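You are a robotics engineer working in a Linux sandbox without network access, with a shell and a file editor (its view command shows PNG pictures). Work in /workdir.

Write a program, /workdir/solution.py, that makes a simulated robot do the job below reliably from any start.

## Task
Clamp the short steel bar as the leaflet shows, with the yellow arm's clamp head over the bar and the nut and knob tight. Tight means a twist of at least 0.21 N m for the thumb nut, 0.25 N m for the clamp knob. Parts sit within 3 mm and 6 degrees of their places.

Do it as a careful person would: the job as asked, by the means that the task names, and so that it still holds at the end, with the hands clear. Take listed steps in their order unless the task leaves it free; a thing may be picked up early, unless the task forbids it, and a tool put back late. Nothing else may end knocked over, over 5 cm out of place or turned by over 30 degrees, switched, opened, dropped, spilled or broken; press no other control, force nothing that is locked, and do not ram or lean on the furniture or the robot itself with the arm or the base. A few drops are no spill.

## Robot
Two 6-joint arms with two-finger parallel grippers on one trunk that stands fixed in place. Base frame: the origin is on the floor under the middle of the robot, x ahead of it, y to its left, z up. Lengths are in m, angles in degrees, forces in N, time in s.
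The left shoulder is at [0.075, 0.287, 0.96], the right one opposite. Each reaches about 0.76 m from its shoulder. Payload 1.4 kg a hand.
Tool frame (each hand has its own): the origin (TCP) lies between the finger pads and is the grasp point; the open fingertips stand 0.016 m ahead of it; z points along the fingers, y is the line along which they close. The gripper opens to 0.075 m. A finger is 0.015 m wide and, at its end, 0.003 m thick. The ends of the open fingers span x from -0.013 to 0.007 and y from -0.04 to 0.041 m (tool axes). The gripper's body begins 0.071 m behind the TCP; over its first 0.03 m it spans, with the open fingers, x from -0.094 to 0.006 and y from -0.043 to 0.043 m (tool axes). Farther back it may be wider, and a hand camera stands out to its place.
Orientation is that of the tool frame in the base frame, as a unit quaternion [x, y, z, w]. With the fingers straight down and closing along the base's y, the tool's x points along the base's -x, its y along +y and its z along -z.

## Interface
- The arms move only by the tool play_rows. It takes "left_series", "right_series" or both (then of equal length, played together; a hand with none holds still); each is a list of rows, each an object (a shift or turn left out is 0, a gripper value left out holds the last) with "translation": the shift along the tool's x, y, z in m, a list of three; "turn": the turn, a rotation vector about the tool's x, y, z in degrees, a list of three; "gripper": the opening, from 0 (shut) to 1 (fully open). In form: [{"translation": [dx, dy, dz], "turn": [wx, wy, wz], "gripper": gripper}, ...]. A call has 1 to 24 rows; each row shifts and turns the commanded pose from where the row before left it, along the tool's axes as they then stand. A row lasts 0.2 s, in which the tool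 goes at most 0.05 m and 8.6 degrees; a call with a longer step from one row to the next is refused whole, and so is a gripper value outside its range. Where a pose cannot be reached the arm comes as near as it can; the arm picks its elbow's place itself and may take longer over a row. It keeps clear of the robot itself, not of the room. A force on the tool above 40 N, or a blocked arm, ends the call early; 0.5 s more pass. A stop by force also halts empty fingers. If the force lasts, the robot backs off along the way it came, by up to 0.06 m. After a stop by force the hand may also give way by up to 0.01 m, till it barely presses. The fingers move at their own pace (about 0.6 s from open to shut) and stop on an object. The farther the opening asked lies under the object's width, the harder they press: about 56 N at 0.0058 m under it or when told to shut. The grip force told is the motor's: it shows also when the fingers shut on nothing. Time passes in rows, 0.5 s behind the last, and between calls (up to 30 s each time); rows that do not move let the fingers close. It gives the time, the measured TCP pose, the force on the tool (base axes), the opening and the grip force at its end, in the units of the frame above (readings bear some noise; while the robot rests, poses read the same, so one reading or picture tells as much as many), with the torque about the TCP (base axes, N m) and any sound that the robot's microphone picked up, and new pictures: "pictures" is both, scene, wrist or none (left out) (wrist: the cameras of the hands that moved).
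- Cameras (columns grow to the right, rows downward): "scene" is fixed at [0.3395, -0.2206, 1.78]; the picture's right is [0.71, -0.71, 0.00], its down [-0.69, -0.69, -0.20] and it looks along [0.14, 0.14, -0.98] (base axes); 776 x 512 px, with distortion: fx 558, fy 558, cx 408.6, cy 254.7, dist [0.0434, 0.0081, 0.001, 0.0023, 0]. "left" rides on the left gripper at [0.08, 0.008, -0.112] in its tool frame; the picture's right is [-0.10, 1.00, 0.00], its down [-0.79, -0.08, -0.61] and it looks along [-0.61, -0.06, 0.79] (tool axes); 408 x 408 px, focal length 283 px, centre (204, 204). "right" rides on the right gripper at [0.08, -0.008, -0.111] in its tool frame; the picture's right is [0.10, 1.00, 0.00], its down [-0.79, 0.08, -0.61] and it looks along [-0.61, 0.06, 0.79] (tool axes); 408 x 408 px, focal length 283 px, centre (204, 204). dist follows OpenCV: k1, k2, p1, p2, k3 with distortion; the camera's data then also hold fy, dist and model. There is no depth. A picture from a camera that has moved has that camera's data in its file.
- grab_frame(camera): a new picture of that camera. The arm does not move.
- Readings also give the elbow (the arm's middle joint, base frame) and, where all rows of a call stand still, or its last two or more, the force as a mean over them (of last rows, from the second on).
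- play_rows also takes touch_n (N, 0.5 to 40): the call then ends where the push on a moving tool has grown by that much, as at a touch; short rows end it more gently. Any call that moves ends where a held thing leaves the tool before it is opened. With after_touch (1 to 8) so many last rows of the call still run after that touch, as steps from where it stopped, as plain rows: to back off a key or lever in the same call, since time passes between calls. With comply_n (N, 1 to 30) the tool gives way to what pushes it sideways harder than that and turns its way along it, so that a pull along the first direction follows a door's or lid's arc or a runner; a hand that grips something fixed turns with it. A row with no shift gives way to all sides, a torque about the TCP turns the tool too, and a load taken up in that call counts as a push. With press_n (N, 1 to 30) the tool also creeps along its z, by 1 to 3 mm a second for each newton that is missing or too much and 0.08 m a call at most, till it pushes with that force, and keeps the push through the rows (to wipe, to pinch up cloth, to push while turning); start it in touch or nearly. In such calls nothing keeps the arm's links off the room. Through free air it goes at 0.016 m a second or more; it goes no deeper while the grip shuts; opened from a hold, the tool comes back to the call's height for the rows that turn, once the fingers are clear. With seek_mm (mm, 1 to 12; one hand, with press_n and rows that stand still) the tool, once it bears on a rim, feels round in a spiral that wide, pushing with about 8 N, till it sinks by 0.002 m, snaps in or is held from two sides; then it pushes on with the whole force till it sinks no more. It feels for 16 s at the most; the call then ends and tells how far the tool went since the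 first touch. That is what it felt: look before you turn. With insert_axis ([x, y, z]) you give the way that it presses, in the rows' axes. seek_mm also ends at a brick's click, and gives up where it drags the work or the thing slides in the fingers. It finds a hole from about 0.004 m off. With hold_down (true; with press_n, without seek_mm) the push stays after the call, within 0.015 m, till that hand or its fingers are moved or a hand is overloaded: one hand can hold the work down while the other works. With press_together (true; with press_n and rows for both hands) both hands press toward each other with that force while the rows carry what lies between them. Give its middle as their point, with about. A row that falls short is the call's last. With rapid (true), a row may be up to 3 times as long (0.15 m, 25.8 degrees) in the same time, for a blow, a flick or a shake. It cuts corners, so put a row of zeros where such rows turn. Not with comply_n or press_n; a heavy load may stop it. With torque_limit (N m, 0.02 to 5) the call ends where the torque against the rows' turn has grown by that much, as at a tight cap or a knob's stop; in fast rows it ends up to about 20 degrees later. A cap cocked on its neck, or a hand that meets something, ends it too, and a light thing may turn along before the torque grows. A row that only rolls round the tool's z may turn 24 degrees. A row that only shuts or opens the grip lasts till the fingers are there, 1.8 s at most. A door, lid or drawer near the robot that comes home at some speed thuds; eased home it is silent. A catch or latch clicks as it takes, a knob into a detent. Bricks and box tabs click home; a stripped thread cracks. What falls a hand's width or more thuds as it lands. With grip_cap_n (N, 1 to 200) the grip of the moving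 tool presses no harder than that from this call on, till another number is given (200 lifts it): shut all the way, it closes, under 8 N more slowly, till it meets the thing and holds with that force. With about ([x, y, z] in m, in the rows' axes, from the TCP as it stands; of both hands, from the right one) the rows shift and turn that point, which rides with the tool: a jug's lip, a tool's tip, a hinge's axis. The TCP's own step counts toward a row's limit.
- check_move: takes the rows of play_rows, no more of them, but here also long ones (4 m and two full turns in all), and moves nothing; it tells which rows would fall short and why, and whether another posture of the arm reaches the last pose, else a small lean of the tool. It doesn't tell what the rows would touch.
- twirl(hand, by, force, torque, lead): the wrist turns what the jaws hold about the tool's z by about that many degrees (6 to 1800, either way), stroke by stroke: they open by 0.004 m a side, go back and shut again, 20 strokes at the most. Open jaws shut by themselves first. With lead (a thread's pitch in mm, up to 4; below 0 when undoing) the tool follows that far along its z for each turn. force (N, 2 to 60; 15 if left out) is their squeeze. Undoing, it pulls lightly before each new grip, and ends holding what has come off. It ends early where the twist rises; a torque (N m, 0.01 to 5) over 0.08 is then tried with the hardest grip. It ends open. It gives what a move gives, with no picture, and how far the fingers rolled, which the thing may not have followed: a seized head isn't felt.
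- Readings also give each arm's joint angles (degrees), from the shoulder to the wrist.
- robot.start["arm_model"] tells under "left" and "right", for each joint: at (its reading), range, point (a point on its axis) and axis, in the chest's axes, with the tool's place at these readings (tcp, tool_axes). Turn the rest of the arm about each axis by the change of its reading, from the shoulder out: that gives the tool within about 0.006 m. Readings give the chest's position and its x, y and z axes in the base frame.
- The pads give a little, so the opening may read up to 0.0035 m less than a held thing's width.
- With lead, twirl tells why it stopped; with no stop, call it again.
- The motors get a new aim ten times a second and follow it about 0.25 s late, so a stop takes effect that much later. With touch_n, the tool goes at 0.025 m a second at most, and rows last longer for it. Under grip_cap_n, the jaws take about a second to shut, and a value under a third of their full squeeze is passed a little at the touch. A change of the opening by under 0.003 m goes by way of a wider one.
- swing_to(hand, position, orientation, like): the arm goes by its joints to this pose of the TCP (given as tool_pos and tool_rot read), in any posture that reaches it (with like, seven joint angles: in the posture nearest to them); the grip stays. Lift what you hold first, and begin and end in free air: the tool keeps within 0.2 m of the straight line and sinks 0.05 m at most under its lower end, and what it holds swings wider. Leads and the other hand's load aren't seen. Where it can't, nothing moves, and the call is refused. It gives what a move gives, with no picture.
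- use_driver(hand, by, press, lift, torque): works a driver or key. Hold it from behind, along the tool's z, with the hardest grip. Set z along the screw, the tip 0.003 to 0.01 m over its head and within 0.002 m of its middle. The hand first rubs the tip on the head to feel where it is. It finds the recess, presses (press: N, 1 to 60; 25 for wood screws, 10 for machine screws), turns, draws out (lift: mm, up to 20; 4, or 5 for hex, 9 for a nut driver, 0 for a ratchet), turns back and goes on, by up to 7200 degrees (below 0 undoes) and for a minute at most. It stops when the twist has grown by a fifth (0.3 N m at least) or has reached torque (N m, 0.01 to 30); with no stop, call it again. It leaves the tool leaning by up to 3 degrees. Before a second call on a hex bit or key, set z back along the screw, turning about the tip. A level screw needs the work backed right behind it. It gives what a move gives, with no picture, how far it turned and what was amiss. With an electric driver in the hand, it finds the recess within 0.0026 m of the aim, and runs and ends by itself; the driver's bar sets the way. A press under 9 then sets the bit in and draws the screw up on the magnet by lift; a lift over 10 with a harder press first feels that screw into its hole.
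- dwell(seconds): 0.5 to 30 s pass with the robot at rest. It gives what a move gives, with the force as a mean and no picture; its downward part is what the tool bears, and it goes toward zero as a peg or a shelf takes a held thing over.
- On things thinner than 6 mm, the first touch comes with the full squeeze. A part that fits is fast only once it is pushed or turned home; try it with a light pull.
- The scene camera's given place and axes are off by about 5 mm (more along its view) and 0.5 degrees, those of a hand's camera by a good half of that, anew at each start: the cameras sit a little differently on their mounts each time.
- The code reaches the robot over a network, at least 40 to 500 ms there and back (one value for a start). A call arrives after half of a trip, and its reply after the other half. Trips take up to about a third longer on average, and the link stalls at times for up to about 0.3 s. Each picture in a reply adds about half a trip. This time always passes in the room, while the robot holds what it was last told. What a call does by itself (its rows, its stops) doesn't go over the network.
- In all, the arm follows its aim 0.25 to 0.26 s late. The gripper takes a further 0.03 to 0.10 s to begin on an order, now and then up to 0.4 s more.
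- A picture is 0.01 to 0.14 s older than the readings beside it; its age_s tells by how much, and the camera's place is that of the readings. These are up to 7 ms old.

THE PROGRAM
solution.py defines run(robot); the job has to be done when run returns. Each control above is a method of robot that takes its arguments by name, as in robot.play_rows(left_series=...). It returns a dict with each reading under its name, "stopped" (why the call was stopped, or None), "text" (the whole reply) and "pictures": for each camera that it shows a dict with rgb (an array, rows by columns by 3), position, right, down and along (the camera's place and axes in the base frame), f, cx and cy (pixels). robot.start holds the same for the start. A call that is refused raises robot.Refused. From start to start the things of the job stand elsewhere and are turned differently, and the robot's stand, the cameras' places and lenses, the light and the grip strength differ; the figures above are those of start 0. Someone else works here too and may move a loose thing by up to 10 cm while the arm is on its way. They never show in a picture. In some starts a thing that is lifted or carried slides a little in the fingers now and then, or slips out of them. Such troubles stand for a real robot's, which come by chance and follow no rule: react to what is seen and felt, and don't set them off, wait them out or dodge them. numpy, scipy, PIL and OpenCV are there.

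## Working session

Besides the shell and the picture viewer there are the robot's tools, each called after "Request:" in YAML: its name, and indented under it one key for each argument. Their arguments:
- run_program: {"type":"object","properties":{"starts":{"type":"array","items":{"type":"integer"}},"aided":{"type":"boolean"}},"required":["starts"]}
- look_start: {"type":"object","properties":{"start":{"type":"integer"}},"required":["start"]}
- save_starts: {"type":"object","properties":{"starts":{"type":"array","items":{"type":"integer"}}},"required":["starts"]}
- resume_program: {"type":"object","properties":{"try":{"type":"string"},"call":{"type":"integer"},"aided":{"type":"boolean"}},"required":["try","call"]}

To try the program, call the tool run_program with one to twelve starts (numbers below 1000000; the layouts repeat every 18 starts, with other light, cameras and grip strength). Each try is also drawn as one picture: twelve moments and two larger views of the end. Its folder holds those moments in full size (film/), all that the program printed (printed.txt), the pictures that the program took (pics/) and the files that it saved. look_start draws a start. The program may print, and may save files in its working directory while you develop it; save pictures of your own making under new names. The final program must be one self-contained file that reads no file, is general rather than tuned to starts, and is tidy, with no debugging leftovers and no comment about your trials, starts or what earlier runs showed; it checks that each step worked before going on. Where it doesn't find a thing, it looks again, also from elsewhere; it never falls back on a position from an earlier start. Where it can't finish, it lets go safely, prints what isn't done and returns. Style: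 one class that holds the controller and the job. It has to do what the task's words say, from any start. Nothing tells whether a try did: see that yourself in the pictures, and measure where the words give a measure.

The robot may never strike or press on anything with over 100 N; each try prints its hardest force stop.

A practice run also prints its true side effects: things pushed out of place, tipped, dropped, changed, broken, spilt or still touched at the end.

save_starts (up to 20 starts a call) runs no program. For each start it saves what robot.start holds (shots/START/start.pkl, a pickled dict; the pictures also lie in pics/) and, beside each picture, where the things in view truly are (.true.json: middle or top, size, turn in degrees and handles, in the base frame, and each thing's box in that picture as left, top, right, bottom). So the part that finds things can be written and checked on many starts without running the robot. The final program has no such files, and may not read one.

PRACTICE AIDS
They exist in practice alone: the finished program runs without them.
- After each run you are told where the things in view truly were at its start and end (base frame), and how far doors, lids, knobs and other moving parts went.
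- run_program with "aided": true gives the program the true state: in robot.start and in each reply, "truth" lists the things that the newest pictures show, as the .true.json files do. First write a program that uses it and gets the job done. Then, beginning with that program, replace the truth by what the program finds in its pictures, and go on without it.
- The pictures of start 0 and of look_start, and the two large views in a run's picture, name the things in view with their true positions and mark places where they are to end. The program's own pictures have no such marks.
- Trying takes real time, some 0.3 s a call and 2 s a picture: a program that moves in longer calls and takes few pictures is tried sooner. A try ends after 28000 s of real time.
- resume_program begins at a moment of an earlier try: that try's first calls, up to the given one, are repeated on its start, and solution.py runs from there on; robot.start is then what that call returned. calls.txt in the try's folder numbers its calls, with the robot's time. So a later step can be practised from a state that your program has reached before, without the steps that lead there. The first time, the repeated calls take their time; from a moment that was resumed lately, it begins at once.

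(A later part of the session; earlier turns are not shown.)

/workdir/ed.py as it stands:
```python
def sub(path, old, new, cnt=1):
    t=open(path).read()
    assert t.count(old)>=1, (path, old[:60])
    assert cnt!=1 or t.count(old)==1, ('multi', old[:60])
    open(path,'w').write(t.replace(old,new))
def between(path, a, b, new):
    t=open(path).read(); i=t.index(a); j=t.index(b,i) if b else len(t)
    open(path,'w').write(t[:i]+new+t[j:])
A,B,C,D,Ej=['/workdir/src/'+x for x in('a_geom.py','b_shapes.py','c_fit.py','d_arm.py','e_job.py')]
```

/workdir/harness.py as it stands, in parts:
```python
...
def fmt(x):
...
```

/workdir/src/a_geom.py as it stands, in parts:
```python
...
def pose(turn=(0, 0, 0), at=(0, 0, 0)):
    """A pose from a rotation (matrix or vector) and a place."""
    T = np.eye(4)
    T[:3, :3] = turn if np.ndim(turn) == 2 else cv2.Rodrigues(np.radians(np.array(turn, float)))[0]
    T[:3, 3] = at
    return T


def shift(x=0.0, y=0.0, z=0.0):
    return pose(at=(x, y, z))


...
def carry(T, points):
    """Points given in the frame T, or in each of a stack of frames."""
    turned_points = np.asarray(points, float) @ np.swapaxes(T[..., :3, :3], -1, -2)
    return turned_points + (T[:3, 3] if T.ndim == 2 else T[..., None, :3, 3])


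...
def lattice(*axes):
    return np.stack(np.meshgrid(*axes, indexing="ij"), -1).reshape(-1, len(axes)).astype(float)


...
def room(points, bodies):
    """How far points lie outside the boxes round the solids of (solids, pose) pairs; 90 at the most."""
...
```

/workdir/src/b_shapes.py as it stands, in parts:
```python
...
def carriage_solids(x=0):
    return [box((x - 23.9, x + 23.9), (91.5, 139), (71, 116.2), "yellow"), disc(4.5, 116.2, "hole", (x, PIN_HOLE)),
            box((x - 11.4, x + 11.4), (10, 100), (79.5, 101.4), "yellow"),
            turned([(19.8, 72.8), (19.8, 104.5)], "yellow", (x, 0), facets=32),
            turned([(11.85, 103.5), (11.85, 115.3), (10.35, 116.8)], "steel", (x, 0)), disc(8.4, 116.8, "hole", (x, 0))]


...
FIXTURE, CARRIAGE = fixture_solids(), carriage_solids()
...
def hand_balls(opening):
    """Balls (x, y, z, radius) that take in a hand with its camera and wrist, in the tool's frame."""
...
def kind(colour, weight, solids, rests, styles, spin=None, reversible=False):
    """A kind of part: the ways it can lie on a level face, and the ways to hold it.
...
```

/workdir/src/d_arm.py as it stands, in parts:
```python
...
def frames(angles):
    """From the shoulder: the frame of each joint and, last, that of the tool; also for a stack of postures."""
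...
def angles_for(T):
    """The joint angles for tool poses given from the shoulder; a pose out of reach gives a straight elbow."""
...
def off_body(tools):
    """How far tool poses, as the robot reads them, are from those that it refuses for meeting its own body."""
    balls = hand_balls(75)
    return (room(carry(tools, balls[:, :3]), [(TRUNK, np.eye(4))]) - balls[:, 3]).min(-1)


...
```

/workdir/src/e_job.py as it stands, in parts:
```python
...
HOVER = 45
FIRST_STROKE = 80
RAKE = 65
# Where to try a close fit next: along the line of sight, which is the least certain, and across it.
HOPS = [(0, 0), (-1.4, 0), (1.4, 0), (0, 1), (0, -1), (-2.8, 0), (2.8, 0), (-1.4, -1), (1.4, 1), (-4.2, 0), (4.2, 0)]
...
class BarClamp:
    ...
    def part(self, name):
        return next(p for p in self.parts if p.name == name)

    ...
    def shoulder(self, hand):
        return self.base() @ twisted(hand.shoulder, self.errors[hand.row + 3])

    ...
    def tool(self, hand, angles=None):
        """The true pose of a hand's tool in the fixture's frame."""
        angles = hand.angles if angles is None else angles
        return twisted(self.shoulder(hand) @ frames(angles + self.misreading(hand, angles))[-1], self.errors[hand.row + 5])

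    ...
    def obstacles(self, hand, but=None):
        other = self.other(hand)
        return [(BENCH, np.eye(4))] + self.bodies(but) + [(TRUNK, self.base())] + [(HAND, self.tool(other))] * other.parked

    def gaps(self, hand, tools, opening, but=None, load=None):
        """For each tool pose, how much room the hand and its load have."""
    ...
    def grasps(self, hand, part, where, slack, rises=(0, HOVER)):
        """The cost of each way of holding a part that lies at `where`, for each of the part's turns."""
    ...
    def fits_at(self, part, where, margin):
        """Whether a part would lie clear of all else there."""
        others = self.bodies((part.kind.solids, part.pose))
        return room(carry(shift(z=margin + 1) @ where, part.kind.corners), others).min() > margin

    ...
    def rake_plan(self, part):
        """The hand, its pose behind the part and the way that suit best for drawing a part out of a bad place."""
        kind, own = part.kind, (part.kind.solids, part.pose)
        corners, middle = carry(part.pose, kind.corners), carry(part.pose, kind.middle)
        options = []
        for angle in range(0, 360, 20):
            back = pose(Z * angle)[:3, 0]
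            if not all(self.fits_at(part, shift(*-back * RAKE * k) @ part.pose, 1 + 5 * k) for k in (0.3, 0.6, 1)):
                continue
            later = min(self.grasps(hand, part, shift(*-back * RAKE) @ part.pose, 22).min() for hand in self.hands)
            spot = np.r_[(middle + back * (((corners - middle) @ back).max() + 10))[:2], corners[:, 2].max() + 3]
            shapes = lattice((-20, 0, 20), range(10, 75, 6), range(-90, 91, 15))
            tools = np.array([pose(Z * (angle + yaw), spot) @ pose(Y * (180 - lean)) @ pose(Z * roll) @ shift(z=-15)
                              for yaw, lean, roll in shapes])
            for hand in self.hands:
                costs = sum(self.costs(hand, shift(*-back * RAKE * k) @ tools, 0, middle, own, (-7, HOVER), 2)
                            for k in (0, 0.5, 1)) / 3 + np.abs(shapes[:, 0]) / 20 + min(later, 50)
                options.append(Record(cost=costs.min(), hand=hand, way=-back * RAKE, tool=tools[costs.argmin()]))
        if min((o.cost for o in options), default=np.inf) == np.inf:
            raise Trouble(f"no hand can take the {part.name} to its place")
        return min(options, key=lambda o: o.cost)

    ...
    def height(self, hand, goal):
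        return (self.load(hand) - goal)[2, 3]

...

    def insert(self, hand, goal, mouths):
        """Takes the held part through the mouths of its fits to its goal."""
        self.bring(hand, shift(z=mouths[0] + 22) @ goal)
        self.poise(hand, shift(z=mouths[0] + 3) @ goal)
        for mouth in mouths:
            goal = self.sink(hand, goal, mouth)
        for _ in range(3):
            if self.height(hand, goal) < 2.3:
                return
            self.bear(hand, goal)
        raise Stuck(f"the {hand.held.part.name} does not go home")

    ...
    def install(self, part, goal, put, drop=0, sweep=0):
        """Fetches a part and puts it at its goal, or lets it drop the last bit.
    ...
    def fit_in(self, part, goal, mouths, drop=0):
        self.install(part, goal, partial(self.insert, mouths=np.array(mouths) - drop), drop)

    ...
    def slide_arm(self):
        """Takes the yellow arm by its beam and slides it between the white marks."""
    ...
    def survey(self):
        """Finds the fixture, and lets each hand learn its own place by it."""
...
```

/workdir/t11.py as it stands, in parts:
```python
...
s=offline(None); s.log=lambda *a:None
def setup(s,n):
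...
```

```bash
cd /workdir; cat > t22.py <<'E'
from t11 import *
import sys
rng=np.random.default_rng(0)
for n in (1,13,4):
  for late in (1,0):
    F=setup(s,n); p=s.part('clamp knob')
    for q in s.parts[:6]: q.pose=None
    if late:
        s.frame=FIXTURE+carriage_solids(0); s.part('index pin').pose=shift(0,115,86.2); s.part('ram').pose=shift(0,0,55.4)
        s.parts[0].pose=shift(0,38,12); s.parts[1].pose=shift(0,-38,12); s.parts[2].pose=shift(0,-94,12); s.parts[3].pose=shift(0,-110,38); s.parts[4].pose=shift(0,-1.5,30.4)
    own=(p.kind.solids,p.pose); corners,middle=carry(p.pose,p.kind.corners),carry(p.pose,p.kind.middle); h=s.hands[1]
    print(n,'late' if late else 'early')
    for L in (30,65):
      for angle in range(0,180,15):
        back=pose(Z*angle)[:3,0]
        if not all(s.fits_at(p,shift(*-back*L*k)@p.pose,1+5*k) for k in(.3,.6,1)): continue
        later=min(s.grasps(hh,p,shift(*-back*L)@p.pose,22).min() for hh in s.hands)
        spot=np.r_[(middle+back*(30))[:2],30]
        shapes=lattice(range(-60,61,10),range(30,80,4),range(-105,106,15))
        tools=np.array([pose(Z*(angle+yaw),spot)@pose(Y*(180-lean))@pose(Z*roll)@shift(z=-15) for yaw,lean,roll in shapes])
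        costs=sum(s.costs(h,shift(*-back*L*k)@tools,0,middle,own,(-7,HOVER),2) for k in(0,.5,1))/3
        i=costs.argmin(); print('  ',L,angle,'later %.1f'%later,'n',(costs<np.inf).sum(),'best %.1f'%costs[i],shapes[i], 'minlean',shapes[costs<np.inf][:,1].min() if costs[i]<np.inf else None)
E
time python3 t22.py
```

```text
1 late
   30 60 later 3.6 n 3 best 6.5 [ 30.  58. -90.] minlean 54.0
   30 75 later 3.3 n 1 best 6.8 [ 20.  54. -90.] minlean 54.0
   30 90 later 2.5 n 1 best 7.3 [ 10.  54. -90.] minlean 54.0
   30 105 later 2.6 n 1 best 7.3 [  0.  58. -75.] minlean 58.0
   30 120 later 2.8 n 0 best inf [ -60.   30. -105.] minlean None
   30 135 later 3.2 n 0 best inf [ -60.   30. -105.] minlean None
   30 150 later 3.4 n 1 best 7.2 [-60.  58.  45.] minlean 58.0
   30 165 later 4.4 n 0 best inf [ -60.   30. -105.] minlean None
   65 90 later 2.5 n 1 best 7.1 [ 10.  54. -90.] minlean 54.0
   65 105 later 2.8 n 1 best 7.4 [  0.  58. -75.] minlean 58.0
   65 120 later 3.0 n 0 best inf [ -60.   30. -105.] minlean None
   65 135 later 2.9 n 0 best inf [ -60.   30. -105.] minlean None
   65 150 later 3.2 n 1 best 7.2 [-60.  58.  45.] minlean 58.0
   65 165 later inf n 0 best inf [ -60.   30. -105.] minlean None
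1 early
   30 60 later 3.6 n 11 best 5.0 [ 0. 62. 60.] minlean 54.0
   30 75 later 3.3 n 7 best 5.2 [-10.  62.  60.] minlean 54.0
   30 90 later 2.5 n 6 best 5.5 [-20.  62.  60.] minlean 54.0
   30 105 later 2.6 n 3 best 6.1 [-30.  58.  60.] minlean 54.0
   30 120 later 2.8 n 0 best inf [ -60.   30. -105.] minlean None
   30 135 later 3.2 n 1 best 6.9 [-50.  58.  60.] minlean 58.0
   30 150 later 3.4 n 3 best 7.2 [-60.  58.  45.] minlean 58.0
   30 165 later 4.4 n 0 best inf [ -60.   30. -105.] minlean None
   65 90 later 2.5 n 6 best 5.3 [-20.  58.  60.] minlean 54.0
   65 105 later 2.8 n 1 best 5.8 [-30.  58.  45.] minlean 58.0
   65 120 later 3.2 n 0 best inf [ -60.   30. -105.] minlean None
   65 135 later 3.7 n 0 best inf [ -60.   30. -105.] minlean None
   65 150 later inf n 0 best inf [ -60.   30. -105.] minlean None
   65 165 later inf n 0 best inf [ -60.   30. -105.] minlean None
13 late
   30 90 later 3.2 n 8 best 4.8 [ 0. 58. 45.] minlean 46.0
   30 105 later 2.7 n 11 best 5.1 [-10.  58.  45.] minlean 54.0
   30 120 later 2.3 n 8 best 5.9 [-20.  58.  45.] minlean 54.0
   30 135 later 2.3 n 6 best 6.8 [-30.  66.  60.] minlean 54.0
   30 150 later 2.5 n 0 best inf [ -60.   30. -105.] minlean None
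   30 165 later 2.8 n 0 best inf [ -60.   30. -105.] minlean None
   65 90 later 2.0 n 4 best 4.5 [ 0. 58. 45.] minlean 46.0
   65 105 later 1.4 n 7 best 4.8 [-10.  58.  45.] minlean 54.0
   65 120 later 1.6 n 4 best 5.5 [-20.  58.  45.] minlean 54.0
   65 135 later 1.7 n 1 best 8.0 [-30.  58.  75.] minlean 58.0
   65 150 later 1.9 n 0 best inf [ -60.   30. -105.] minlean None
   65 165 later 2.4 n 0 best inf [ -60.   30. -105.] minlean None
13 early
   30 90 later 3.2 n 19 best 4.8 [ 0. 58. 45.] minlean 46.0
   30 105 later 2.7 n 12 best 5.1 [-10.  58.  45.] minlean 46.0
   30 120 later 2.3 n 6 best 5.9 [-20.  58.  45.] minlean 54.0
   30 135 later 2.3 n 1 best 8.0 [-30.  58.  75.] minlean 58.0
   30 150 later 2.5 n 0 best inf [ -60.   30. -105.] minlean None
   30 165 later 2.8 n 0 best inf [ -60.   30. -105.] minlean None
   65 90 later 2.0 n 8 best 4.5 [ 0. 58. 45.] minlean 46.0
   65 105 later 1.4 n 2 best 4.8 [-10.  58.  45.] minlean 58.0
   65 120 later 1.6 n 1 best 5.8 [-20.  58.  45.] minlean 58.0
   65 135 later 1.7 n 0 best inf [ -60.   30. -105.] minlean None
   65 150 later 2.0 n 0 best inf [ -60.   30. -105.] minlean None
   65 165 later 2.4 n 0 best inf [ -60.   30. -105.] minlean None
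4 late
   30 75 later 3.4 n 14 best 4.4 [10. 58. 45.] minlean 42.0
   30 90 later 3.1 n 13 best 4.7 [ 0. 58. 45.] minlean 42.0
   30 105 later 2.3 n 11 best 5.0 [-10.  58.  45.] minlean 42.0
   30 120 later 2.2 n 9 best 4.8 [-20.  58.  30.] minlean 46.0
   30 135 later 2.2 n 8 best 5.5 [-30.  58.  30.] minlean 58.0
   30 150 later 2.4 n 5 best 7.5 [-40.  62.  45.] minlean 62.0
   30 165 later 2.7 n 0 best inf [ -60.   30. -105.] minlean None
   65 90 later 1.5 n 9 best 4.4 [ 0. 58. 45.] minlean 42.0
   65 105 later 1.5 n 7 best 4.6 [-10.  58.  45.] minlean 42.0
   65 120 later 1.6 n 5 best 4.4 [-20.  58.  30.] minlean 46.0
   65 135 later 1.8 n 2 best 5.1 [-30.  58.  30.] minlean 58.0
   65 150 later 2.0 n 0 best inf [ -60.   30. -105.] minlean None
   65 165 later 2.4 n 0 best inf [ -60.   30. -105.] minlean None
4 early
   30 75 later 3.4 n 34 best 4.4 [10. 58. 45.] minlean 42.0
   30 90 later 3.1 n 22 best 4.7 [ 0. 58. 45.] minlean 42.0
   30 105 later 2.3 n 18 best 5.0 [-10.  58.  45.] minlean 42.0
   30 120 later 2.2 n 11 best 4.8 [-20.  58.  30.] minlean 46.0
   30 135 later 2.2 n 4 best 5.5 [-30.  58.  30.] minlean 58.0
   30 150 later 2.4 n 1 best 7.5 [-40.  62.  45.] minlean 62.0
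   30 165 later 2.7 n 0 best inf [ -60.   30. -105.] minlean None
   65 90 later 1.5 n 8 best 4.4 [ 0. 58. 45.] minlean 42.0
   65 105 later 1.5 n 1 best 4.6 [-10.  58.  45.] minlean 58.0
   65 120 later 1.6 n 1 best 4.5 [-20.  58.  30.] minlean 58.0
   65 135 later 1.8 n 0 best inf [ -60.   30. -105.] minlean None
   65 150 later 2.0 n 0 best inf [ -60.   30. -105.] minlean None
   65 165 later 2.4 n 0 best inf [ -60.   30. -105.] minlean None
real	0m59.388s
user	0m55.451s
sys	0m1.994s
```

```bash
cd /workdir; cat > t23.py <<'E'
from t11 import *
F=setup(s,13); p=s.part('clamp knob')
for q in s.parts[:6]: q.pose=None
own=(p.kind.solids,p.pose); middle=carry(p.pose,p.kind.middle); h=s.hands[1]
print(middle,[ (q.name,q.pose[:3,3]) for q in s.parts if q.pose is not None], [hh.parked for hh in s.hands])
spot=np.r_[(middle+Y*30)[:2],23]
for lean in(50,58,66,74):
  for roll in(-90,-45,0,45,90):
    t=(pose(Z*80,spot)@pose(Y*(180-lean))@pose(Z*roll)@shift(z=-15))[None]
    q=angles_for(inv(s.shoulder(h))@t)[0]; balls=hand_balls(0); pts=carry(t,balls[:,:3])
    g=room(pts,s.obstacles(h,own))[0]-balls[:,3]
    print(lean,roll,q.round(),'gap %.0f'%g.min(),balls[g.argmin()],pts[0,g.argmin()].round(),'own %.0f'%s.gaps(h,t,0,own)[0][0],'body %.0f'%off_body(h.shoulder@frames(q[None])[-1])[0])
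E
time python3 t23.py
```

```text
[119.61 122.45  13.62] [('ram', array([215.78,   0.82,   0.  ])), ('clamp knob', array([119.61, 122.45,   0.  ])), ('holder', array([185.,   0.,   0.]))] [False, False]
50 -90 [ 27.  70.  50.  11.  -6. -95.] gap -24 [-33.    7.5 -40.   13. ] [ 79. 112.  53.] own -24 body 42
50 -45 [ 26.  73.  37.  20.  -7. -51.] gap -22 [-56.  28. -80.  18.] [ 51. 104.  99.] own -22 body 42
50 0 [23. 77. 26. 28. -9. -8.] gap -13 [-32.  28. -80.  18.] [ 83. 106. 109.] own -13 body 42
50 45 [ 20.  78.  26.  27. -11.  35.] gap -12 [ -8.  28. -80.  18.] [ 96.  99. 104.] own -12 body 42
50 90 [ 18.  75.  38.  18. -13.  79.] gap 5 [  2. -11. -57.  14.] [107.  92.  61.] own 5 body 42
58 -90 [ 27.  69.  58.  -5.  -7. -94.] gap -23 [-33.   -7.5 -40.   13. ] [ 80. 116.  59.] own -23 body 42
58 -45 [ 26.  70.  51.   2.  -8. -50.] gap -25 [-58.  11. -57.  14.] [ 64. 118.  89.] own -25 body 42
58 0 [ 23.  71.  44.   7. -10.  -7.] gap -13 [-32.  28. -80.  18.] [ 81.  95. 100.] own -13 body 42
58 45 [ 19.  73.  43.   7. -13.  37.] gap -6 [ -8.  28. -80.  18.] [94. 89. 95.] own -6 body 42
58 90 [ 18.  74.  49.   1. -15.  81.] gap 4 [  2.  11. -57.  14.] [108.  98.  70.] own 4 body 42
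66 -90 [ 27.  71.  63. -20.  -8. -93.] gap -24 [-33.   -7.5 -40.   13. ] [ 79. 112.  52.] own -24 body 42
66 -45 [ 26.  69.  59. -14.  -9. -49.] gap -26 [  87.    7. -120.   15.] [149.  -5.  17.] own -26 body 42
66 0 [ 22.  70.  55. -10. -12.  -5.] gap -17 [  87.   -7. -120.   15.] [99. -5. -2.] own -17 body 42
66 45 [ 19.  72.  53. -10. -15.  38.] gap -10 [  87.   -7. -120.   15.] [38. 14. 17.] own -10 body 42
66 90 [ 17.  75.  54. -14. -16.  83.] gap 4 [  3.   -7.5 -40.   13. ] [107. 100.  39.] own 4 body 42
74 -90 [ 27.  75.  65. -34.  -8. -92.] gap -21 [-33.   -7.5 -40.   13. ] [ 78. 108.  45.] own -21 body 42
74 -45 [ 25.  72.  63. -29.  -9. -48.] gap -22 [-78.  11. -57.  14.] [ 48. 108.  88.] own -22 body 42
74 0 [ 22.  71.  60. -25. -12.  -4.] gap -38 [  87.   -7. -120.   15.] [100.  -0. -23.] own -38 body 42
74 45 [ 19.  74.  57. -25. -16.  40.] gap -21 [  87.    7. -120.   15.] [29. 21.  6.] own -21 body 42
74 90 [ 17.  79.  56. -28. -17.  85.] gap -9 [ -44.    0. -115.   36.] [141.  22.  59.] own -9 body 42
real	0m2.714s
user	0m2.309s
sys	0m0.230s
```

```bash
cd /workdir; python3 - <<'E'
from ed import *
between(Ej,"        for angle in range(0, 360, 20):\n            back","        if min((o.cost",'''        shapes = lattice(range(-30, 31, 10), range(10, 71, 4), range(-105, 106, 15))
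        slants = np.array([pose(Z * yaw) @ pose(Y * (180 - lean)) @ pose(Z * roll) @ shift(z=-15) for yaw, lean, roll in shapes])
        for angle, length in lattice(range(0, 360, 15), (35, 65)):
            back = pose(Z * angle)[:3, 0]
            stages = [shift(*-back * length * k) for k in (0, 0.5, 1)]
            if not all(self.fits_at(part, T @ part.pose, margin) for T, margin in zip(stages[1:], (3, 6))):
                continue
            later = min(self.grasps(hand, part, stages[-1] @ part.pose, 22).min() for hand in self.hands)
            spot = middle + back * (((corners - middle) @ back).max() + 10)
            tools = pose(Z * angle, (*spot[:2], corners[:, 2].max() + 3)) @ slants
            for hand in self.hands:
                costs = np.abs(shapes[:, 0]) / 20 + min(later, 50)
                for T in stages:
                    able = costs < np.inf
                    costs[able] += self.costs(hand, T @ tools[able], 0, middle, own, (-7, HOVER), 2) / 3
                options.append(Record(cost=costs.min(), hand=hand, way=-back * length, tool=tools[costs.argmin()]))
''')
sub(Ej,"RAKE = 65\n","")
sub(Ej,'''    def insert(self, hand, goal, mouths):
        """Takes the held part through the mouths of its fits to its goal."""''','''    def insert(self, hand, goal, mouths, short=0):
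        """Takes the held part through the mouths of its fits to its goal, or to so many mm short of it."""''')
sub(Ej,"if self.height(hand, goal) < 2.3:","if self.height(hand, goal) < short + 2.3:")
sub(Ej,"partial(self.insert, mouths=np.array(mouths) - drop), drop)","partial(self.insert, mouths=np.array(mouths) - drop, short=drop), drop)")
E
cat > t24.py <<'E'
from t11 import *
for n in (1,13,4):
    F=setup(s,n); p=s.part('clamp knob')
    for q in s.parts[:6]: q.pose=None
    s.frame=FIXTURE+carriage_solids(0); s.part('index pin').pose=shift(0,115,86.2); s.part('ram').pose=shift(0,0,55.4)
    s.parts[0].pose=shift(0,38,12); s.parts[1].pose=shift(0,-38,12); s.parts[2].pose=shift(0,-94,12); s.parts[3].pose=shift(0,-110,38); s.parts[4].pose=shift(0,-1.5,30.4)
    t=time.time(); r=s.rake_plan(p); print(n,fmt(r),'x',r.tool[:3,0].round(2),'z',r.tool[:3,2].round(2),time.time()-t)
E
python3 t24.py
cat > cfg.py <<'E'
START=int(os.getcwd().split('start')[-1])
def job(s):
    s.rng=np.random.default_rng(START)
    s.survey(); s.slide_arm(); k=s.part('clamp knob')
    s.install(k,shift(s.station,0,113.6),s.start_thread,sweep=80)
E
```

```text
1 rake(right cost9.7 way[  9.1 -33.8  -0. ] <127.1 128.6 38.2 y7 t58>) x [ 0.97  0.12 -0.22] z [-0.22  0.82 -0.53] 3.0533199310302734
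13 rake(right cost6.5 way[ -0. -65.  -0.] <119.6 139.8 38.2 y-152 t58>) x [-0.71 -0.37 -0.6 ] z [ 0.    0.85 -0.53] 3.5924594402313232
4 rake(right cost5.9 way[ -0. -65.  -0.] <124.6 140.4 38.2 y-152 t58>) x [-0.71 -0.37 -0.6 ] z [ 0.    0.85 -0.53] 3.3187179565429688
```

Request:
run_program:
  starts: [1,13,4]
  aided: true

```text
start 1: the program ran to its end; ended at 103 s after 55 calls; force stops 0; side effects: none; picture: runs/035_start1/film.png
truly, at the start (base frame, m): vee block middle [0.329, 0.34, 0.755], turned -94.0 degrees; vee block middle [0.256, 0.147, 0.755], turned -67.0 degrees; end stop middle [0.206, 0.241, 0.753], turned 86.0 degrees; short steel bar middle [0.361, 0.183, 0.76], turned -45.0 degrees; index pin middle [0.636, -0.106, 0.767], turned -45.0 degrees; small ram middle [0.679, -0.148, 0.776], turned -45.0 degrees; thumb nut middle [0.534, -0.162, 0.748], turned -137.0 degrees; clamp knob middle [0.699, -0.011, 0.754], turned -61.0 degrees; small clamp arm middle [0.483, 0.143, 0.832], slid to 0.0 (shut 0.0, open 0.164); leaflet middle [0.608, 0.319, 0.873], turned -49.0 degrees; steel pinion middle [0.099, 0.488, 0.748], turned -45.0 degrees
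truly, at the end (base frame, m): vee block middle [0.329, 0.34, 0.755], turned -94.0 degrees; vee block middle [0.256, 0.147, 0.755], turned -67.0 degrees; end stop middle [0.206, 0.241, 0.753], turned 86.0 degrees; short steel bar middle [0.361, 0.183, 0.76], turned -45.0 degrees; index pin middle [0.636, -0.106, 0.767], turned -45.0 degrees; small ram middle [0.679, -0.148, 0.776], turned -45.0 degrees; thumb nut middle [0.534, -0.162, 0.748], turned -137.0 degrees; clamp knob middle [0.698, -0.012, 0.754], turned -61.0 degrees; small clamp arm middle [0.575, 0.051, 0.832], slid to 0.131 (shut 0.0, open 0.164); shaft collar middle [0.155, 0.559, 0.748], turned -45.0 degrees; leaflet middle [0.608, 0.319, 0.873], turned -49.0 degrees; flat parts box right back ear middle [0.043, 0.62, 0.741], turned to 0.0 degrees (shut 90.0, open 0.0); flat parts box right side middle [-0.015, 0.562, 0.741], turned to 0.0 degrees (shut 90.0, open 0.0)
truly, parts that move: small clamp arm slides from 0 (shut) to 164 (open) mm: 0 at the start, 0 to 131 on the way, 131 at the end; flat parts box right back ear turns from 90 (shut) to 0 (open) degrees: 0 at the start, 0 to 0 on the way, 0 at the end; flat parts box right side turns from 90 (shut) to 0 (open) degrees: 0 at the start, 0 to 0 on the way, 0 at the end; flat parts box right lid wing turns from 90 (shut) to 0 (open) degrees: 0 at the start, 0 to 0 on the way, 0 at the end
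dev.Trouble: no hand can take the clamp knob to its place

start 13: the program ran to its end; ended at 185 s after 106 calls; force stops 0; side effects: none; picture: runs/035_start13/film.png
truly, at the start (base frame, m): vee block middle [0.232, 0.055, 0.755], turned 54.0 degrees; vee block middle [0.181, 0.133, 0.755], turned 24.0 degrees; end stop middle [0.325, 0.241, 0.753], turned -134.0 degrees; short steel bar middle [0.326, 0.148, 0.76], turned -45.0 degrees; index pin middle [0.601, -0.141, 0.767], turned -45.0 degrees; small ram middle [0.644, -0.184, 0.776], turned -45.0 degrees; thumb nut middle [0.658, -0.284, 0.748], turned -44.0 degrees; clamp knob middle [0.662, -0.03, 0.754], turned -47.0 degrees; small clamp arm middle [0.447, 0.108, 0.832], slid to 0.0 (shut 0.0, open 0.164)
truly, at the end (base frame, m): end stop middle [0.325, 0.241, 0.753], turned -134.0 degrees; short steel bar middle [0.326, 0.148, 0.76], turned -45.0 degrees; index pin middle [0.601, -0.141, 0.767], turned -45.0 degrees; small ram middle [0.644, -0.184, 0.776], turned -45.0 degrees; thumb nut middle [0.658, -0.284, 0.748], turned -44.0 degrees; clamp knob middle [0.491, -0.032, 0.867], turned -78.0 degrees; small clamp arm middle [0.539, 0.016, 0.832], slid to 0.13 (shut 0.0, open 0.164); leaflet middle [0.715, 0.254, 0.873], turned -40.0 degrees
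truly, parts that move: small clamp arm slides from 0 (shut) to 164 (open) mm: 0 at the start, 0 to 131.9 on the way, 130 at the end

start 4: the program ran to its end; ended at 585 s after 336 calls; force stops 8, the hardest at 47 N; side effects: none; picture: runs/035_start4/film.png
truly, at the start (base frame, m): vee block middle [0.22, 0.052, 0.755], turned 3.0 degrees; vee block middle [0.263, 0.191, 0.755], turned 178.0 degrees; end stop middle [0.274, 0.31, 0.753], turned 168.0 degrees; short steel bar middle [0.326, 0.148, 0.76], turned -45.0 degrees; index pin middle [0.601, -0.141, 0.767], turned -45.0 degrees; small ram middle [0.644, -0.184, 0.776], turned -45.0 degrees; thumb nut middle [0.619, -0.263, 0.748], turned -63.0 degrees; clamp knob middle [0.666, -0.033, 0.754], turned -73.0 degrees; small clamp arm middle [0.447, 0.108, 0.832], slid to 0.0 (shut 0.0, open 0.164); leaflet middle [0.531, 0.299, 0.873], turned -48.0 degrees
truly, at the end (base frame, m): vee block middle [0.22, 0.052, 0.755], turned 3.0 degrees; vee block middle [0.263, 0.191, 0.755], turned 178.0 degrees; end stop middle [0.274, 0.31, 0.753], turned 168.0 degrees; short steel bar middle [0.326, 0.148, 0.76], turned -45.0 degrees; index pin middle [0.601, -0.141, 0.767], turned -45.0 degrees; small ram middle [0.644, -0.184, 0.776], turned -45.0 degrees; thumb nut middle [0.619, -0.263, 0.748], turned -63.0 degrees; clamp knob middle [0.515, -0.056, 0.867], turned -77.0 degrees; small clamp arm middle [0.563, -0.008, 0.832], slid to 0.1639 (shut 0.0, open 0.164); leaflet middle [0.531, 0.299, 0.873], turned -48.0 degrees; flat parts box right back ear middle [0.007, 0.585, 0.741], turned to 0.0 degrees (shut 90.0, open 0.0); flat parts box right lid wing middle [0.057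, 0.648, 0.741], turned to 0.0 degrees (shut 90.0, open 0.0)
truly, parts that move: small clamp arm slides from 0 (shut) to 164 (open) mm: 0 at the start, 0 to 164 on the way, 163.9 at the end; flat parts box right back ear turns from 90 (shut) to 0 (open) degrees: 0 at the start, 0 to 0 on the way, 0 at the end; flat parts box right lid wing turns from 90 (shut) to 0 (open) degrees: 0 at the start, 0 to 0 on the way, 0 at the end
dev.Trouble: no hand can take the clamp knob to its place
```

```bash
cd /workdir; D=runs/035_start1 W=170 ./o ">rake" 40; D=runs/035_start13 W=170 ./o ">rake" 30;  D=runs/035_start4 W=150 ./o ">rake" 400 | grep -v "fix fit\|settle\|>plan" | head -120
```

```text
runs/035_start1
 >rake clamp knob @26
  >rake_plan clamp knob @26
  <rake_plan rake(right cost12.4 way[-17.5 -30.3  -0. ] <148.8 126.4 38.3 y-0 t58>) 2.6s
  travel @27 right <148.8 126.4 83.3 y-0 t58> True
   sight_fixture False @27 0.3s
    = clamp knob <130.0 112.0 0.0 y-0 t0> up0 sh0.41 cov1.00 ev28 true [131.6 111.8  14. ] y-16 t0 err [-1.6  0.2 -0.3]
  settle False @36 [ 1.2  4.4 15.4]
  sight_fixture False @37 0.1s
    = clamp knob <127.4 112.0 0.0 y-0 t0> up0 sh0.34 cov0.98 ev19 true [131.6 111.8  14. ] y-16 t0 err [-4.2  0.1 -0.3]
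  settle False @46 [ 3.   7.2 28.9]
  sight_fixture False @47 0.1s
    = clamp knob <127.3 111.9 0.0 y-0 t0> up0 sh0.34 cov0.98 ev19 true [131.6 111.8  14. ] y-16 t0 err [-4.4  0.1 -0.3]
  settle False @51 [ 5.2  6.8 29.9]
 <rake None 5.6s
 >search clamp knob @54
  >look_at [109.8  81.6   0. ] 300 skip=0 @54
   travel @55 right <100.3 -40.6 125.1 y-91 t40> True
     fix fit(0.60 290) tool moved [2.2 0.9 1.2]
     = clamp knob <132.7 112.5 0.0 y0 t0> up0 sh0.52 cov0.94 ev18 true [131.6 110.4  14. ] y-16 t0 err [ 1.1  2.1 -0.3]
 >plan clamp knob <0.8 0.0 113.6 y0 t0> 80 22 @55
 >plan clamp knob <0.8 0.0 113.6 y0 t0> 80 15 @55
 >rake clamp knob @55
  >rake_plan clamp knob @55
Traceback (most recent call last):
  File "/workdir/harness.py", line 169, in run
    try: g['job'](s)
         ~~~~~~~~^^^
  File "<string>", line 5, in job
  File "/workdir/harness.py", line 142, in g
    try: r=f(s,*a,**k)
           ~^^^^^^^^^^
  File "<string>", line 949, in install
  File "/workdir/harness.py", line 142, in g
    try: r=f(s,*a,**k)
           ~^^^^^^^^^^
  File "<string>", line 667, in rake
  File "/workdir/harness.py", line 142, in g
    try: r=f(s,*a,**k)
           ~^^^^^^^^^^
  File "<string>", line 662, in rake_plan
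runs/035_start13
 >rake clamp knob @31
  >rake_plan clamp knob @31
  <rake_plan rake(right cost7.9 way[ 32.5 -56.3  -0. ] <108.3 137.2 38.3 y-127 t58>) 2.7s
  travel @32 right <108.3 137.2 83.3 y-127 t58> True
    fix fit(0.49 51) tool moved [2.6 2.1 1.2]
    = clamp knob <120.5 124.9 0.0 y0 t0> up0 sh0.40 cov0.98 ev23 true [119.6 122.4  14. ] y-2 t0 err [ 0.9  2.5 -0.3]
  settle True @33 [-1.8 -0.5  1.4]
   fix fit(0.44 65) tool moved [-0.2 -0.  -0.1]
    = clamp knob <120.5 124.7 0.0 y-0 t0> up0 sh0.33 cov0.87 ev14 true [119.6 122.4  14. ] y-2 t0 err [ 0.9  2.3 -0.3]
  settle False @43 [ 1.5 -1.2 -0.4]
   fix fit(0.41 58) tool moved [-2.1  0.3 -0.9]
    = clamp knob <120.7 123.0 0.0 y-0 t0> up0 sh0.43 cov0.98 ev18 true [119.6 122.4  14. ] y-2 t0 err [ 1.1  0.6 -0.3]
  settle False @48 [-4.1  2.4  0.4]
 <rake None 6.1s
 >search clamp knob @51
  >look_at [153.2  66.7   0. ] 300 skip=0 @51
   travel @52 right <104.5 -18.9 144.8 y-115 t30> True
     fix fit(0.63 192) tool moved [-1.4  0.8 -0. ]
     = clamp knob <145.2 77.8 0.0 y-0 t0> up0 sh0.59 cov0.91 ev26 true [143.7  77.2  14. ] y-2 t0 err [ 1.5  0.6 -0.3]
 >plan clamp knob <-0.1 0.0 113.6 y0 t0> 80 22 @52
 <plan move(right lean40 w40 cost3.6 to<-0.1 0.0 113.6 y-150 t0> direct) 0.2s
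 >pick clamp knob move(right lean40 w40 cost3.6 to<-0.1 0.0 113.6 y-150 t0> direct) @52
  travel @53 right <143.0 71.9 74.2 y-110 t40> True
    fix fit(0.51 75) tool moved [-1.3  0.9  0.8]
    = clamp knob <144.7 77.5 0.0 y-0 t0> up0 sh0.51 cov0.98 ev40 true [143.7  77.2  14. ] y-2 t0 err [ 1.   0.3 -0.3]
  settle True @54 [0.  0.4 2.9]
   fix fit(0.51 67) tool moved [-0.1 -0.1 -0.5]
    = clamp knob <144.9 78.5 0.0 y-0 t0> up0 sh0.41 cov0.93 ev25 true [143.7  77.2  14. ] y-2 t0 err [ 1.2  1.3 -0.3]
  settle False @64 [1.4 0.9 2.3]
   fix fit(0.48 56) tool moved [-0.1 -0.1 -0.3]
runs/035_start4
 >rake clamp knob @19
  >rake_plan clamp knob @19
  <rake_plan rake(right cost6.7 way[ 32.5 -56.3  -0. ] <112.3 137.6 38.3 y-127 t58>) 2.6s
  travel @20 right <112.3 137.6 83.3 y-127 t58> True
    = clamp knob <124.1 126.4 0.0 y0 t0> up0 sh0.38 cov1.00 ev21 true [124.6 123.2  14. ] y-28 t0 err [-0.4  3.3 -0.3]
    = clamp knob <124.5 125.6 0.0 y-0 t0> up0 sh0.34 cov0.89 ev17 true [124.6 123.2  14. ] y-28 t0 err [-0.1  2.4 -0.3]
    = clamp knob <124.4 125.5 0.0 y-0 t0> up0 sh0.47 cov0.99 ev23 true [124.6 123.2  14. ] y-28 t0 err [-0.2  2.3 -0.3]
 <rake None 5.6s
 >search clamp knob @29
  >look_at [156.9  69.2   0. ] 300 skip=0 @29
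   travel @30 right <108.7 -16.5 144.8 y-115 t30> True
     = clamp knob <151.1 79.7 0.1 y-0 t0> up0 sh0.56 cov0.92 ev24 true [150.   79.3  14. ] y-28 t0 err [ 1.   0.4 -0.3]
 <plan move(right lean40 w40 cost3.3 to<0.7 0.0 113.6 y-150 t0> direct) 0.2s
 >pick clamp knob move(right lean40 w40 cost3.3 to<0.7 0.0 113.6 y-150 t0> direct) @30
  travel @31 right <148.9 73.8 74.2 y-110 t40> True
    = clamp knob <150.6 80.5 0.1 y-0 t0> up0 sh0.47 cov1.00 ev37 true [150.   79.3  14. ] y-28 t0 err [ 0.6  1.2 -0.3]
    = clamp knob <150.8 80.7 0.1 y-0 t0> up0 sh0.43 cov0.97 ev28 true [150.   79.3  14. ] y-28 t0 err [ 0.8  1.4 -0.3]
    = clamp knob <151.0 80.7 0.1 y-0 t0> up0 sh0.43 cov0.80 ev17 true [150.   79.3  14. ] y-28 t0 err [ 1.   1.4 -0.3]
  #39 play_rows {'grip_cap_n': 200} <148.3 73.8 28.7 y-110 t40> F [-3.5 -1.2  1. ] w38.3  
   load <149.0 77.9 40.4 y160 t1> inhand [-1.4  0.1 -0.  -0.3 -1.5  1.1] w38.3 true [148.6  76.5  53. ] y-28 t1 err [0.4 1.2 1. ]
 <pick True 3.5s
 >start_thread right <0.7 0.0 113.6 y-150 t0> @40
  travel @41 right <4.0 -6.3 171.8 y-60 t39> True
   load <5.2 -2.4 141.2 y-151 t1> inhand [-0.9 -0.1  0.   0.1 -0.9  1. ] w38.3 true [  6.5  -3.4 155. ] y21 t2 err [-1.4  1.2 -0.2]
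  >poise right <0.7 0.0 117.6 y-150 t0> @41
    load <1.8 -0.8 118.0 y-150 t0> inhand [-1.  -0.1  0.   0.1 -0.8  1. ] w38.3 true [  2.9  -2.7 132. ] y22 t1 err [-1.2  1.9 -0.3]
  scrub True 3 steps @49 depth 0.5 [-2.5  1.2 -1.2]
  >poise right <1.4 -1.2 117.6 y-150 t0> @52
    load <-0.5 1.7 113.2 y-150 t1> inhand [-1.4 -0.3  0.   0.1 -0.7  0.9] w38.3 true [  0.8   0.8 127. ] y21 t0 err [-1.1  0.8 -0.2]
  scrub True 0 steps @70 depth 0.5 [-0.2  2.8  0.2]
  >poise right <-0.0 1.2 117.6 y-150 t0> @73
    load <1.3 -2.3 114.8 y-150 t2> inhand [ 0.1 -0.2 -0.   0.7  3.9  2.5] w38.3 true [  0.8   0.8 127. ] y21 t0 err [ 0.4 -2.8  1.4]
  scrub True 1 steps @92 depth 0.5 [ 1.1 -2.6  0.4]
  >poise right <-0.1 -0.5 117.6 y-150 t0> @95
    load <1.2 -2.4 114.6 y-150 t1> inhand [ 0.8 -0.3 -0.   1.1  4.7  2.5] w38.2 true [  0.8   0.8 127. ] y20 t0 err [ 0.2 -3.   1.2]
  scrub True 4 steps @117 depth 0.5 [ 1.6 -1.3  0.3]
  >poise right <1.6 0.5 117.6 y-150 t0> @120
    load <1.4 -2.3 114.7 y-150 t1> inhand [ 1.  -0.3 -0.   0.9  4.6  2.5] w37.8 true [  0.8   0.8 127. ] y18 t0 err [ 0.4 -2.9  1.4]
  scrub True 2 steps @140 depth 0.5 [-0.1 -2.3  0.4]
  >poise right <2.2 -2.4 117.6 y-150 t0> @143
    load <1.6 -2.1 114.9 y-150 t1> inhand [ 1.3 -0.  -0.   0.7  4.6  2.4] w37.7 true [  1.5   0.1 127. ] y17 t0 err [-0.1 -2.2  1.5]
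  scrub True 4 steps @165 depth 0.5 [0.1 0.1 0.4]
  >poise right <-0.7 2.4 117.6 y-150 t0> @168
    load <1.4 -2.1 114.7 y-151 t1> inhand [ 1.2 -0.  -0.   0.9  4.8  2.4] w37.8 true [  1.5   0.1 127. ] y16 t0 err [-0.3 -2.   1.4]
  scrub True 2 steps @188 depth 0.5 [ 1.6 -4.6  0.2]
  >poise right <2.3 -0.7 117.6 y-150 t0> @191
    load <1.5 -2.2 114.9 y-150 t1> inhand [ 1.6 -0.2 -0.   0.8  4.9  2.3] w37.8 true [  1.5   0.1 127. ] y16 t0 err [-0.1 -2.2  1.5]
  scrub True 3 steps @212 depth 0.5 [ 0.1 -1.6  0.4]
  >poise right <-0.9 0.7 117.6 y-150 t0> @215
    load <1.5 -1.9 114.8 y-151 t1> inhand [ 1.5 -0.1 -0.   0.8  4.8  2.1] w37.7 true [  2.2   0.8 127. ] y16 t0 err [-0.9 -2.6  1.4]
  scrub True 4 steps @237 depth 0.5 [ 1.9 -2.5  0.5]
  >poise right <2.9 -3.6 117.6 y-150 t0> @240
    load <1.3 -0.9 114.5 y-150 t1> inhand [ 0.2 -0.3  0.   0.4  3.8  1.6] w37.7 true [  1.5   0.1 127. ] y16 t0 err [-0.1 -1.3  1.1]
  scrub True 6 steps @264 depth 0.5 [-0.2  1.5  0. ]
  >poise right <-1.5 3.6 117.6 y-150 t0> @267
    load <1.3 -1.5 114.6 y-151 t1> inhand [ 0.4 -0.1  0.   0.7  4.6  1.7] w37.5 true [  1.5   0.1 127. ] y15 t0 err [-0.4 -1.4  1.2]
  scrub True 1 steps @286 depth 0.5 [ 2.6 -5.1  0.4]
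 >put_back right @289
  >set_down right <151.0 80.7 0.1 y160 t0> @290
    #291 play_rows  <37.1 1.2 143.1 y-109 t21> F [-11.6  -3.7  -1.2] w38.9 stopped in row 14 (right hand): the force on the tool passed its limit at 4
     #292 swing_to  <37.3 2.0 144.2 y-109 t21> F [4.2 2.3 2.1] w38.9  
   travel @292 right <151.0 78.7 49.5 y-110 t40> False
   sight_fixture False @293 1.8s
    load <31.1 -0.1 116.1 y165 t17> inhand [-9.1 -0.2  0.2  0.2 -0.7  1. ] w38.9 true [ 34.8   0.8 127. ] y-30 t0 err [-0.4  1.2  2.1]
   >poise right <151.0 80.7 4.1 y160 t0> 1 @293
    #295 play_rows  <44.3 9.4 141.2 y-109 t18> F [5.9 6.2 4.7] w38.8 stopped in row 3 (right hand): the force on the tool passed its limit at 40 N (th
     #296 swing_to  <41.6 5.6 144.3 y-109 t17> F [-5.5 -1.3 -0.4] w38.8  
     #297 play_rows  <42.7 10.4 140.0 y-109 t18> F [6.1 5.  3.6] w38.8 stopped in row 5 (right hand): the force on the tool passed its limit at 46 N (
      #298 swing_to  <41.9 7.1 144.8 y-109 t17> F [7.  2.4 5. ] w38.8  
    sight_fixture False @299 1.6s
     load <35.0 2.0 115.9 y164 t16> inhand [-14.1   0.7   0.3  -0.5  -0.5   0.1] w38.8 true [ 34.8   0.8 127. ] y-32 t0 err [3.4 3.3 2. ]
     #300 play_rows  <40.8 5.5 143.5 y-109 t17> F [-0.2  2.   1.5] w38.8 stopped in row 5 (right hand): the force on the tool passed its limit at 44 N
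      #301 swing_to  <41.4 5.5 144.5 y-109 t17> F [7.2 3.3 3.5] w38.8  
   >bear right <151.0 80.7 0.1 y160 t0> @301
    #304 play_rows  <46.4 14.4 140.9 y-110 t18> F [1.9 2.  2.3] w38.8 stopped in row 6 (right hand): the arm was blocked; the commanded pose is now th
     #305 swing_to  <49.9 28.0 166.5 y-109 t23> F [-4.1 -0.9  4.2] w38.8  
    #306 play_rows  <45.6 16.1 151.1 y-110 t19> F [-6.5 -0.8  2. ] w38.8 stopped in row 5 (right hand): the force on the tool passed its limit at 44 N
     #307 swing_to  <43.7 11.1 147.3 y-110 t18> F [ 0.   0.3 -0.4] w38.8  
    #308 play_rows  <42.1 6.7 143.7 y-110 t17> F [5.8 4.3 6.7] w38.8 stopped in row 5 (right hand): the force on the tool passed its limit at 46 N (th
     #309 swing_to  <40.5 2.4 138.0 y-110 t16> F [8.8 4.  2.5] w38.8  
    #310 play_rows  <41.5 5.1 143.6 y-109 t17> F [2.1 2.5 2.4] w38.8 stopped in row 5 (right hand): the force on the tool passed its limit at 47 N (th
     #311 swing_to  <41.5 5.5 144.5 y-110 t17> F [9.4 4.8 3.6] w38.8  
    #312 play_rows  <41.5 5.8 144.4 y-110 t17> F [-6.3 -0.7  0.2] w38.8 stopped in row 5 (right hand): the force on the tool passed its limit at 45 N 
     #313 swing_to  <41.8 6.9 146.0 y-110 t18> F [-12.   -4.8  -4.3] w38.8  
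    sight_fixture False @314 1.6s
     load <34.2 0.1 115.5 y164 t16> inhand [-14.1   0.9   0.2  -0.5  -0.4   0.1] w38.8 true [ 34.8   0.8 127. ] y-32 t0 err [2.6 1.4 1.6]
  <set_down None 7.4s
  #316 play_rows {'grip_cap_n': 200} <40.3 5.4 143.8 y-109 t17> F [6.5 2.5 2.1] w58.0  
  sight_fixture False @317 1.2s
 <put_back None 8.8s
 >search clamp knob @317
 <plan move(right lean35 w40 cost2.4 to<0.7 0.0 113.6 y-150 t0> direct) 0.3s
 >pick clamp knob move(right lean35 w40 cost2.4 to<0.7 0.0 113.6 y-150 t0> direct) @317
  travel @318 right <35.6 -1.4 180.9 y-128 t20> True
   sight_fixture False @318 1.4s
  track clamp knob False @318 0.9s
 <pick False 3.1s
 >search clamp knob @319
  >look_at [34.2  0.1  0. ] 300 skip=0 @319
   travel @320 right <32.1 -71.7 159.6 y-86 t20> True
  >look_at [-60   0   0] 300 skip=0 @320
   travel @321 right <-73.6 -70.5 159.6 y-95 t20> True
     = clamp knob <165.3 145.9 20.1 y-134 t90> up90 sh0.42 cov0.98 ev10 true [ 34.    0.1 127. ] y-32 t0 err [ 121.4  155.3 -106.9]
 <search None 4.7s
 >rake clamp knob @321
  >rake_plan clamp knob @321
  <rake_plan rake(right cost57.0 way[-16.8 -62.8  -0. ] <160.6 174.6 50.2 y-170 t62>) 3.2s
  travel @322 right <160.6 174.6 95.2 y-170 t62> True
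   sight_fixture False @322 0.0s
   track clamp knob False @322 0.1s
 <rake None 4.3s
 >search clamp knob @323
  >look_at [165.3 145.9   0. ] 300 skip=0 @323
   travel @324 right <111.1 36.7 125.5 y-113 t40> True
    sight_fixture False @324 0.7s
  >look_at [200 120   0] 300 skip=0 @324
   travel @325 right <139.2 14.3 125.5 y-116 t40> True
  >look_at [200   0   0] 300 skip=0 @325
   travel @326 right <142.1 -79.5 144.8 y-122 t30> True
```

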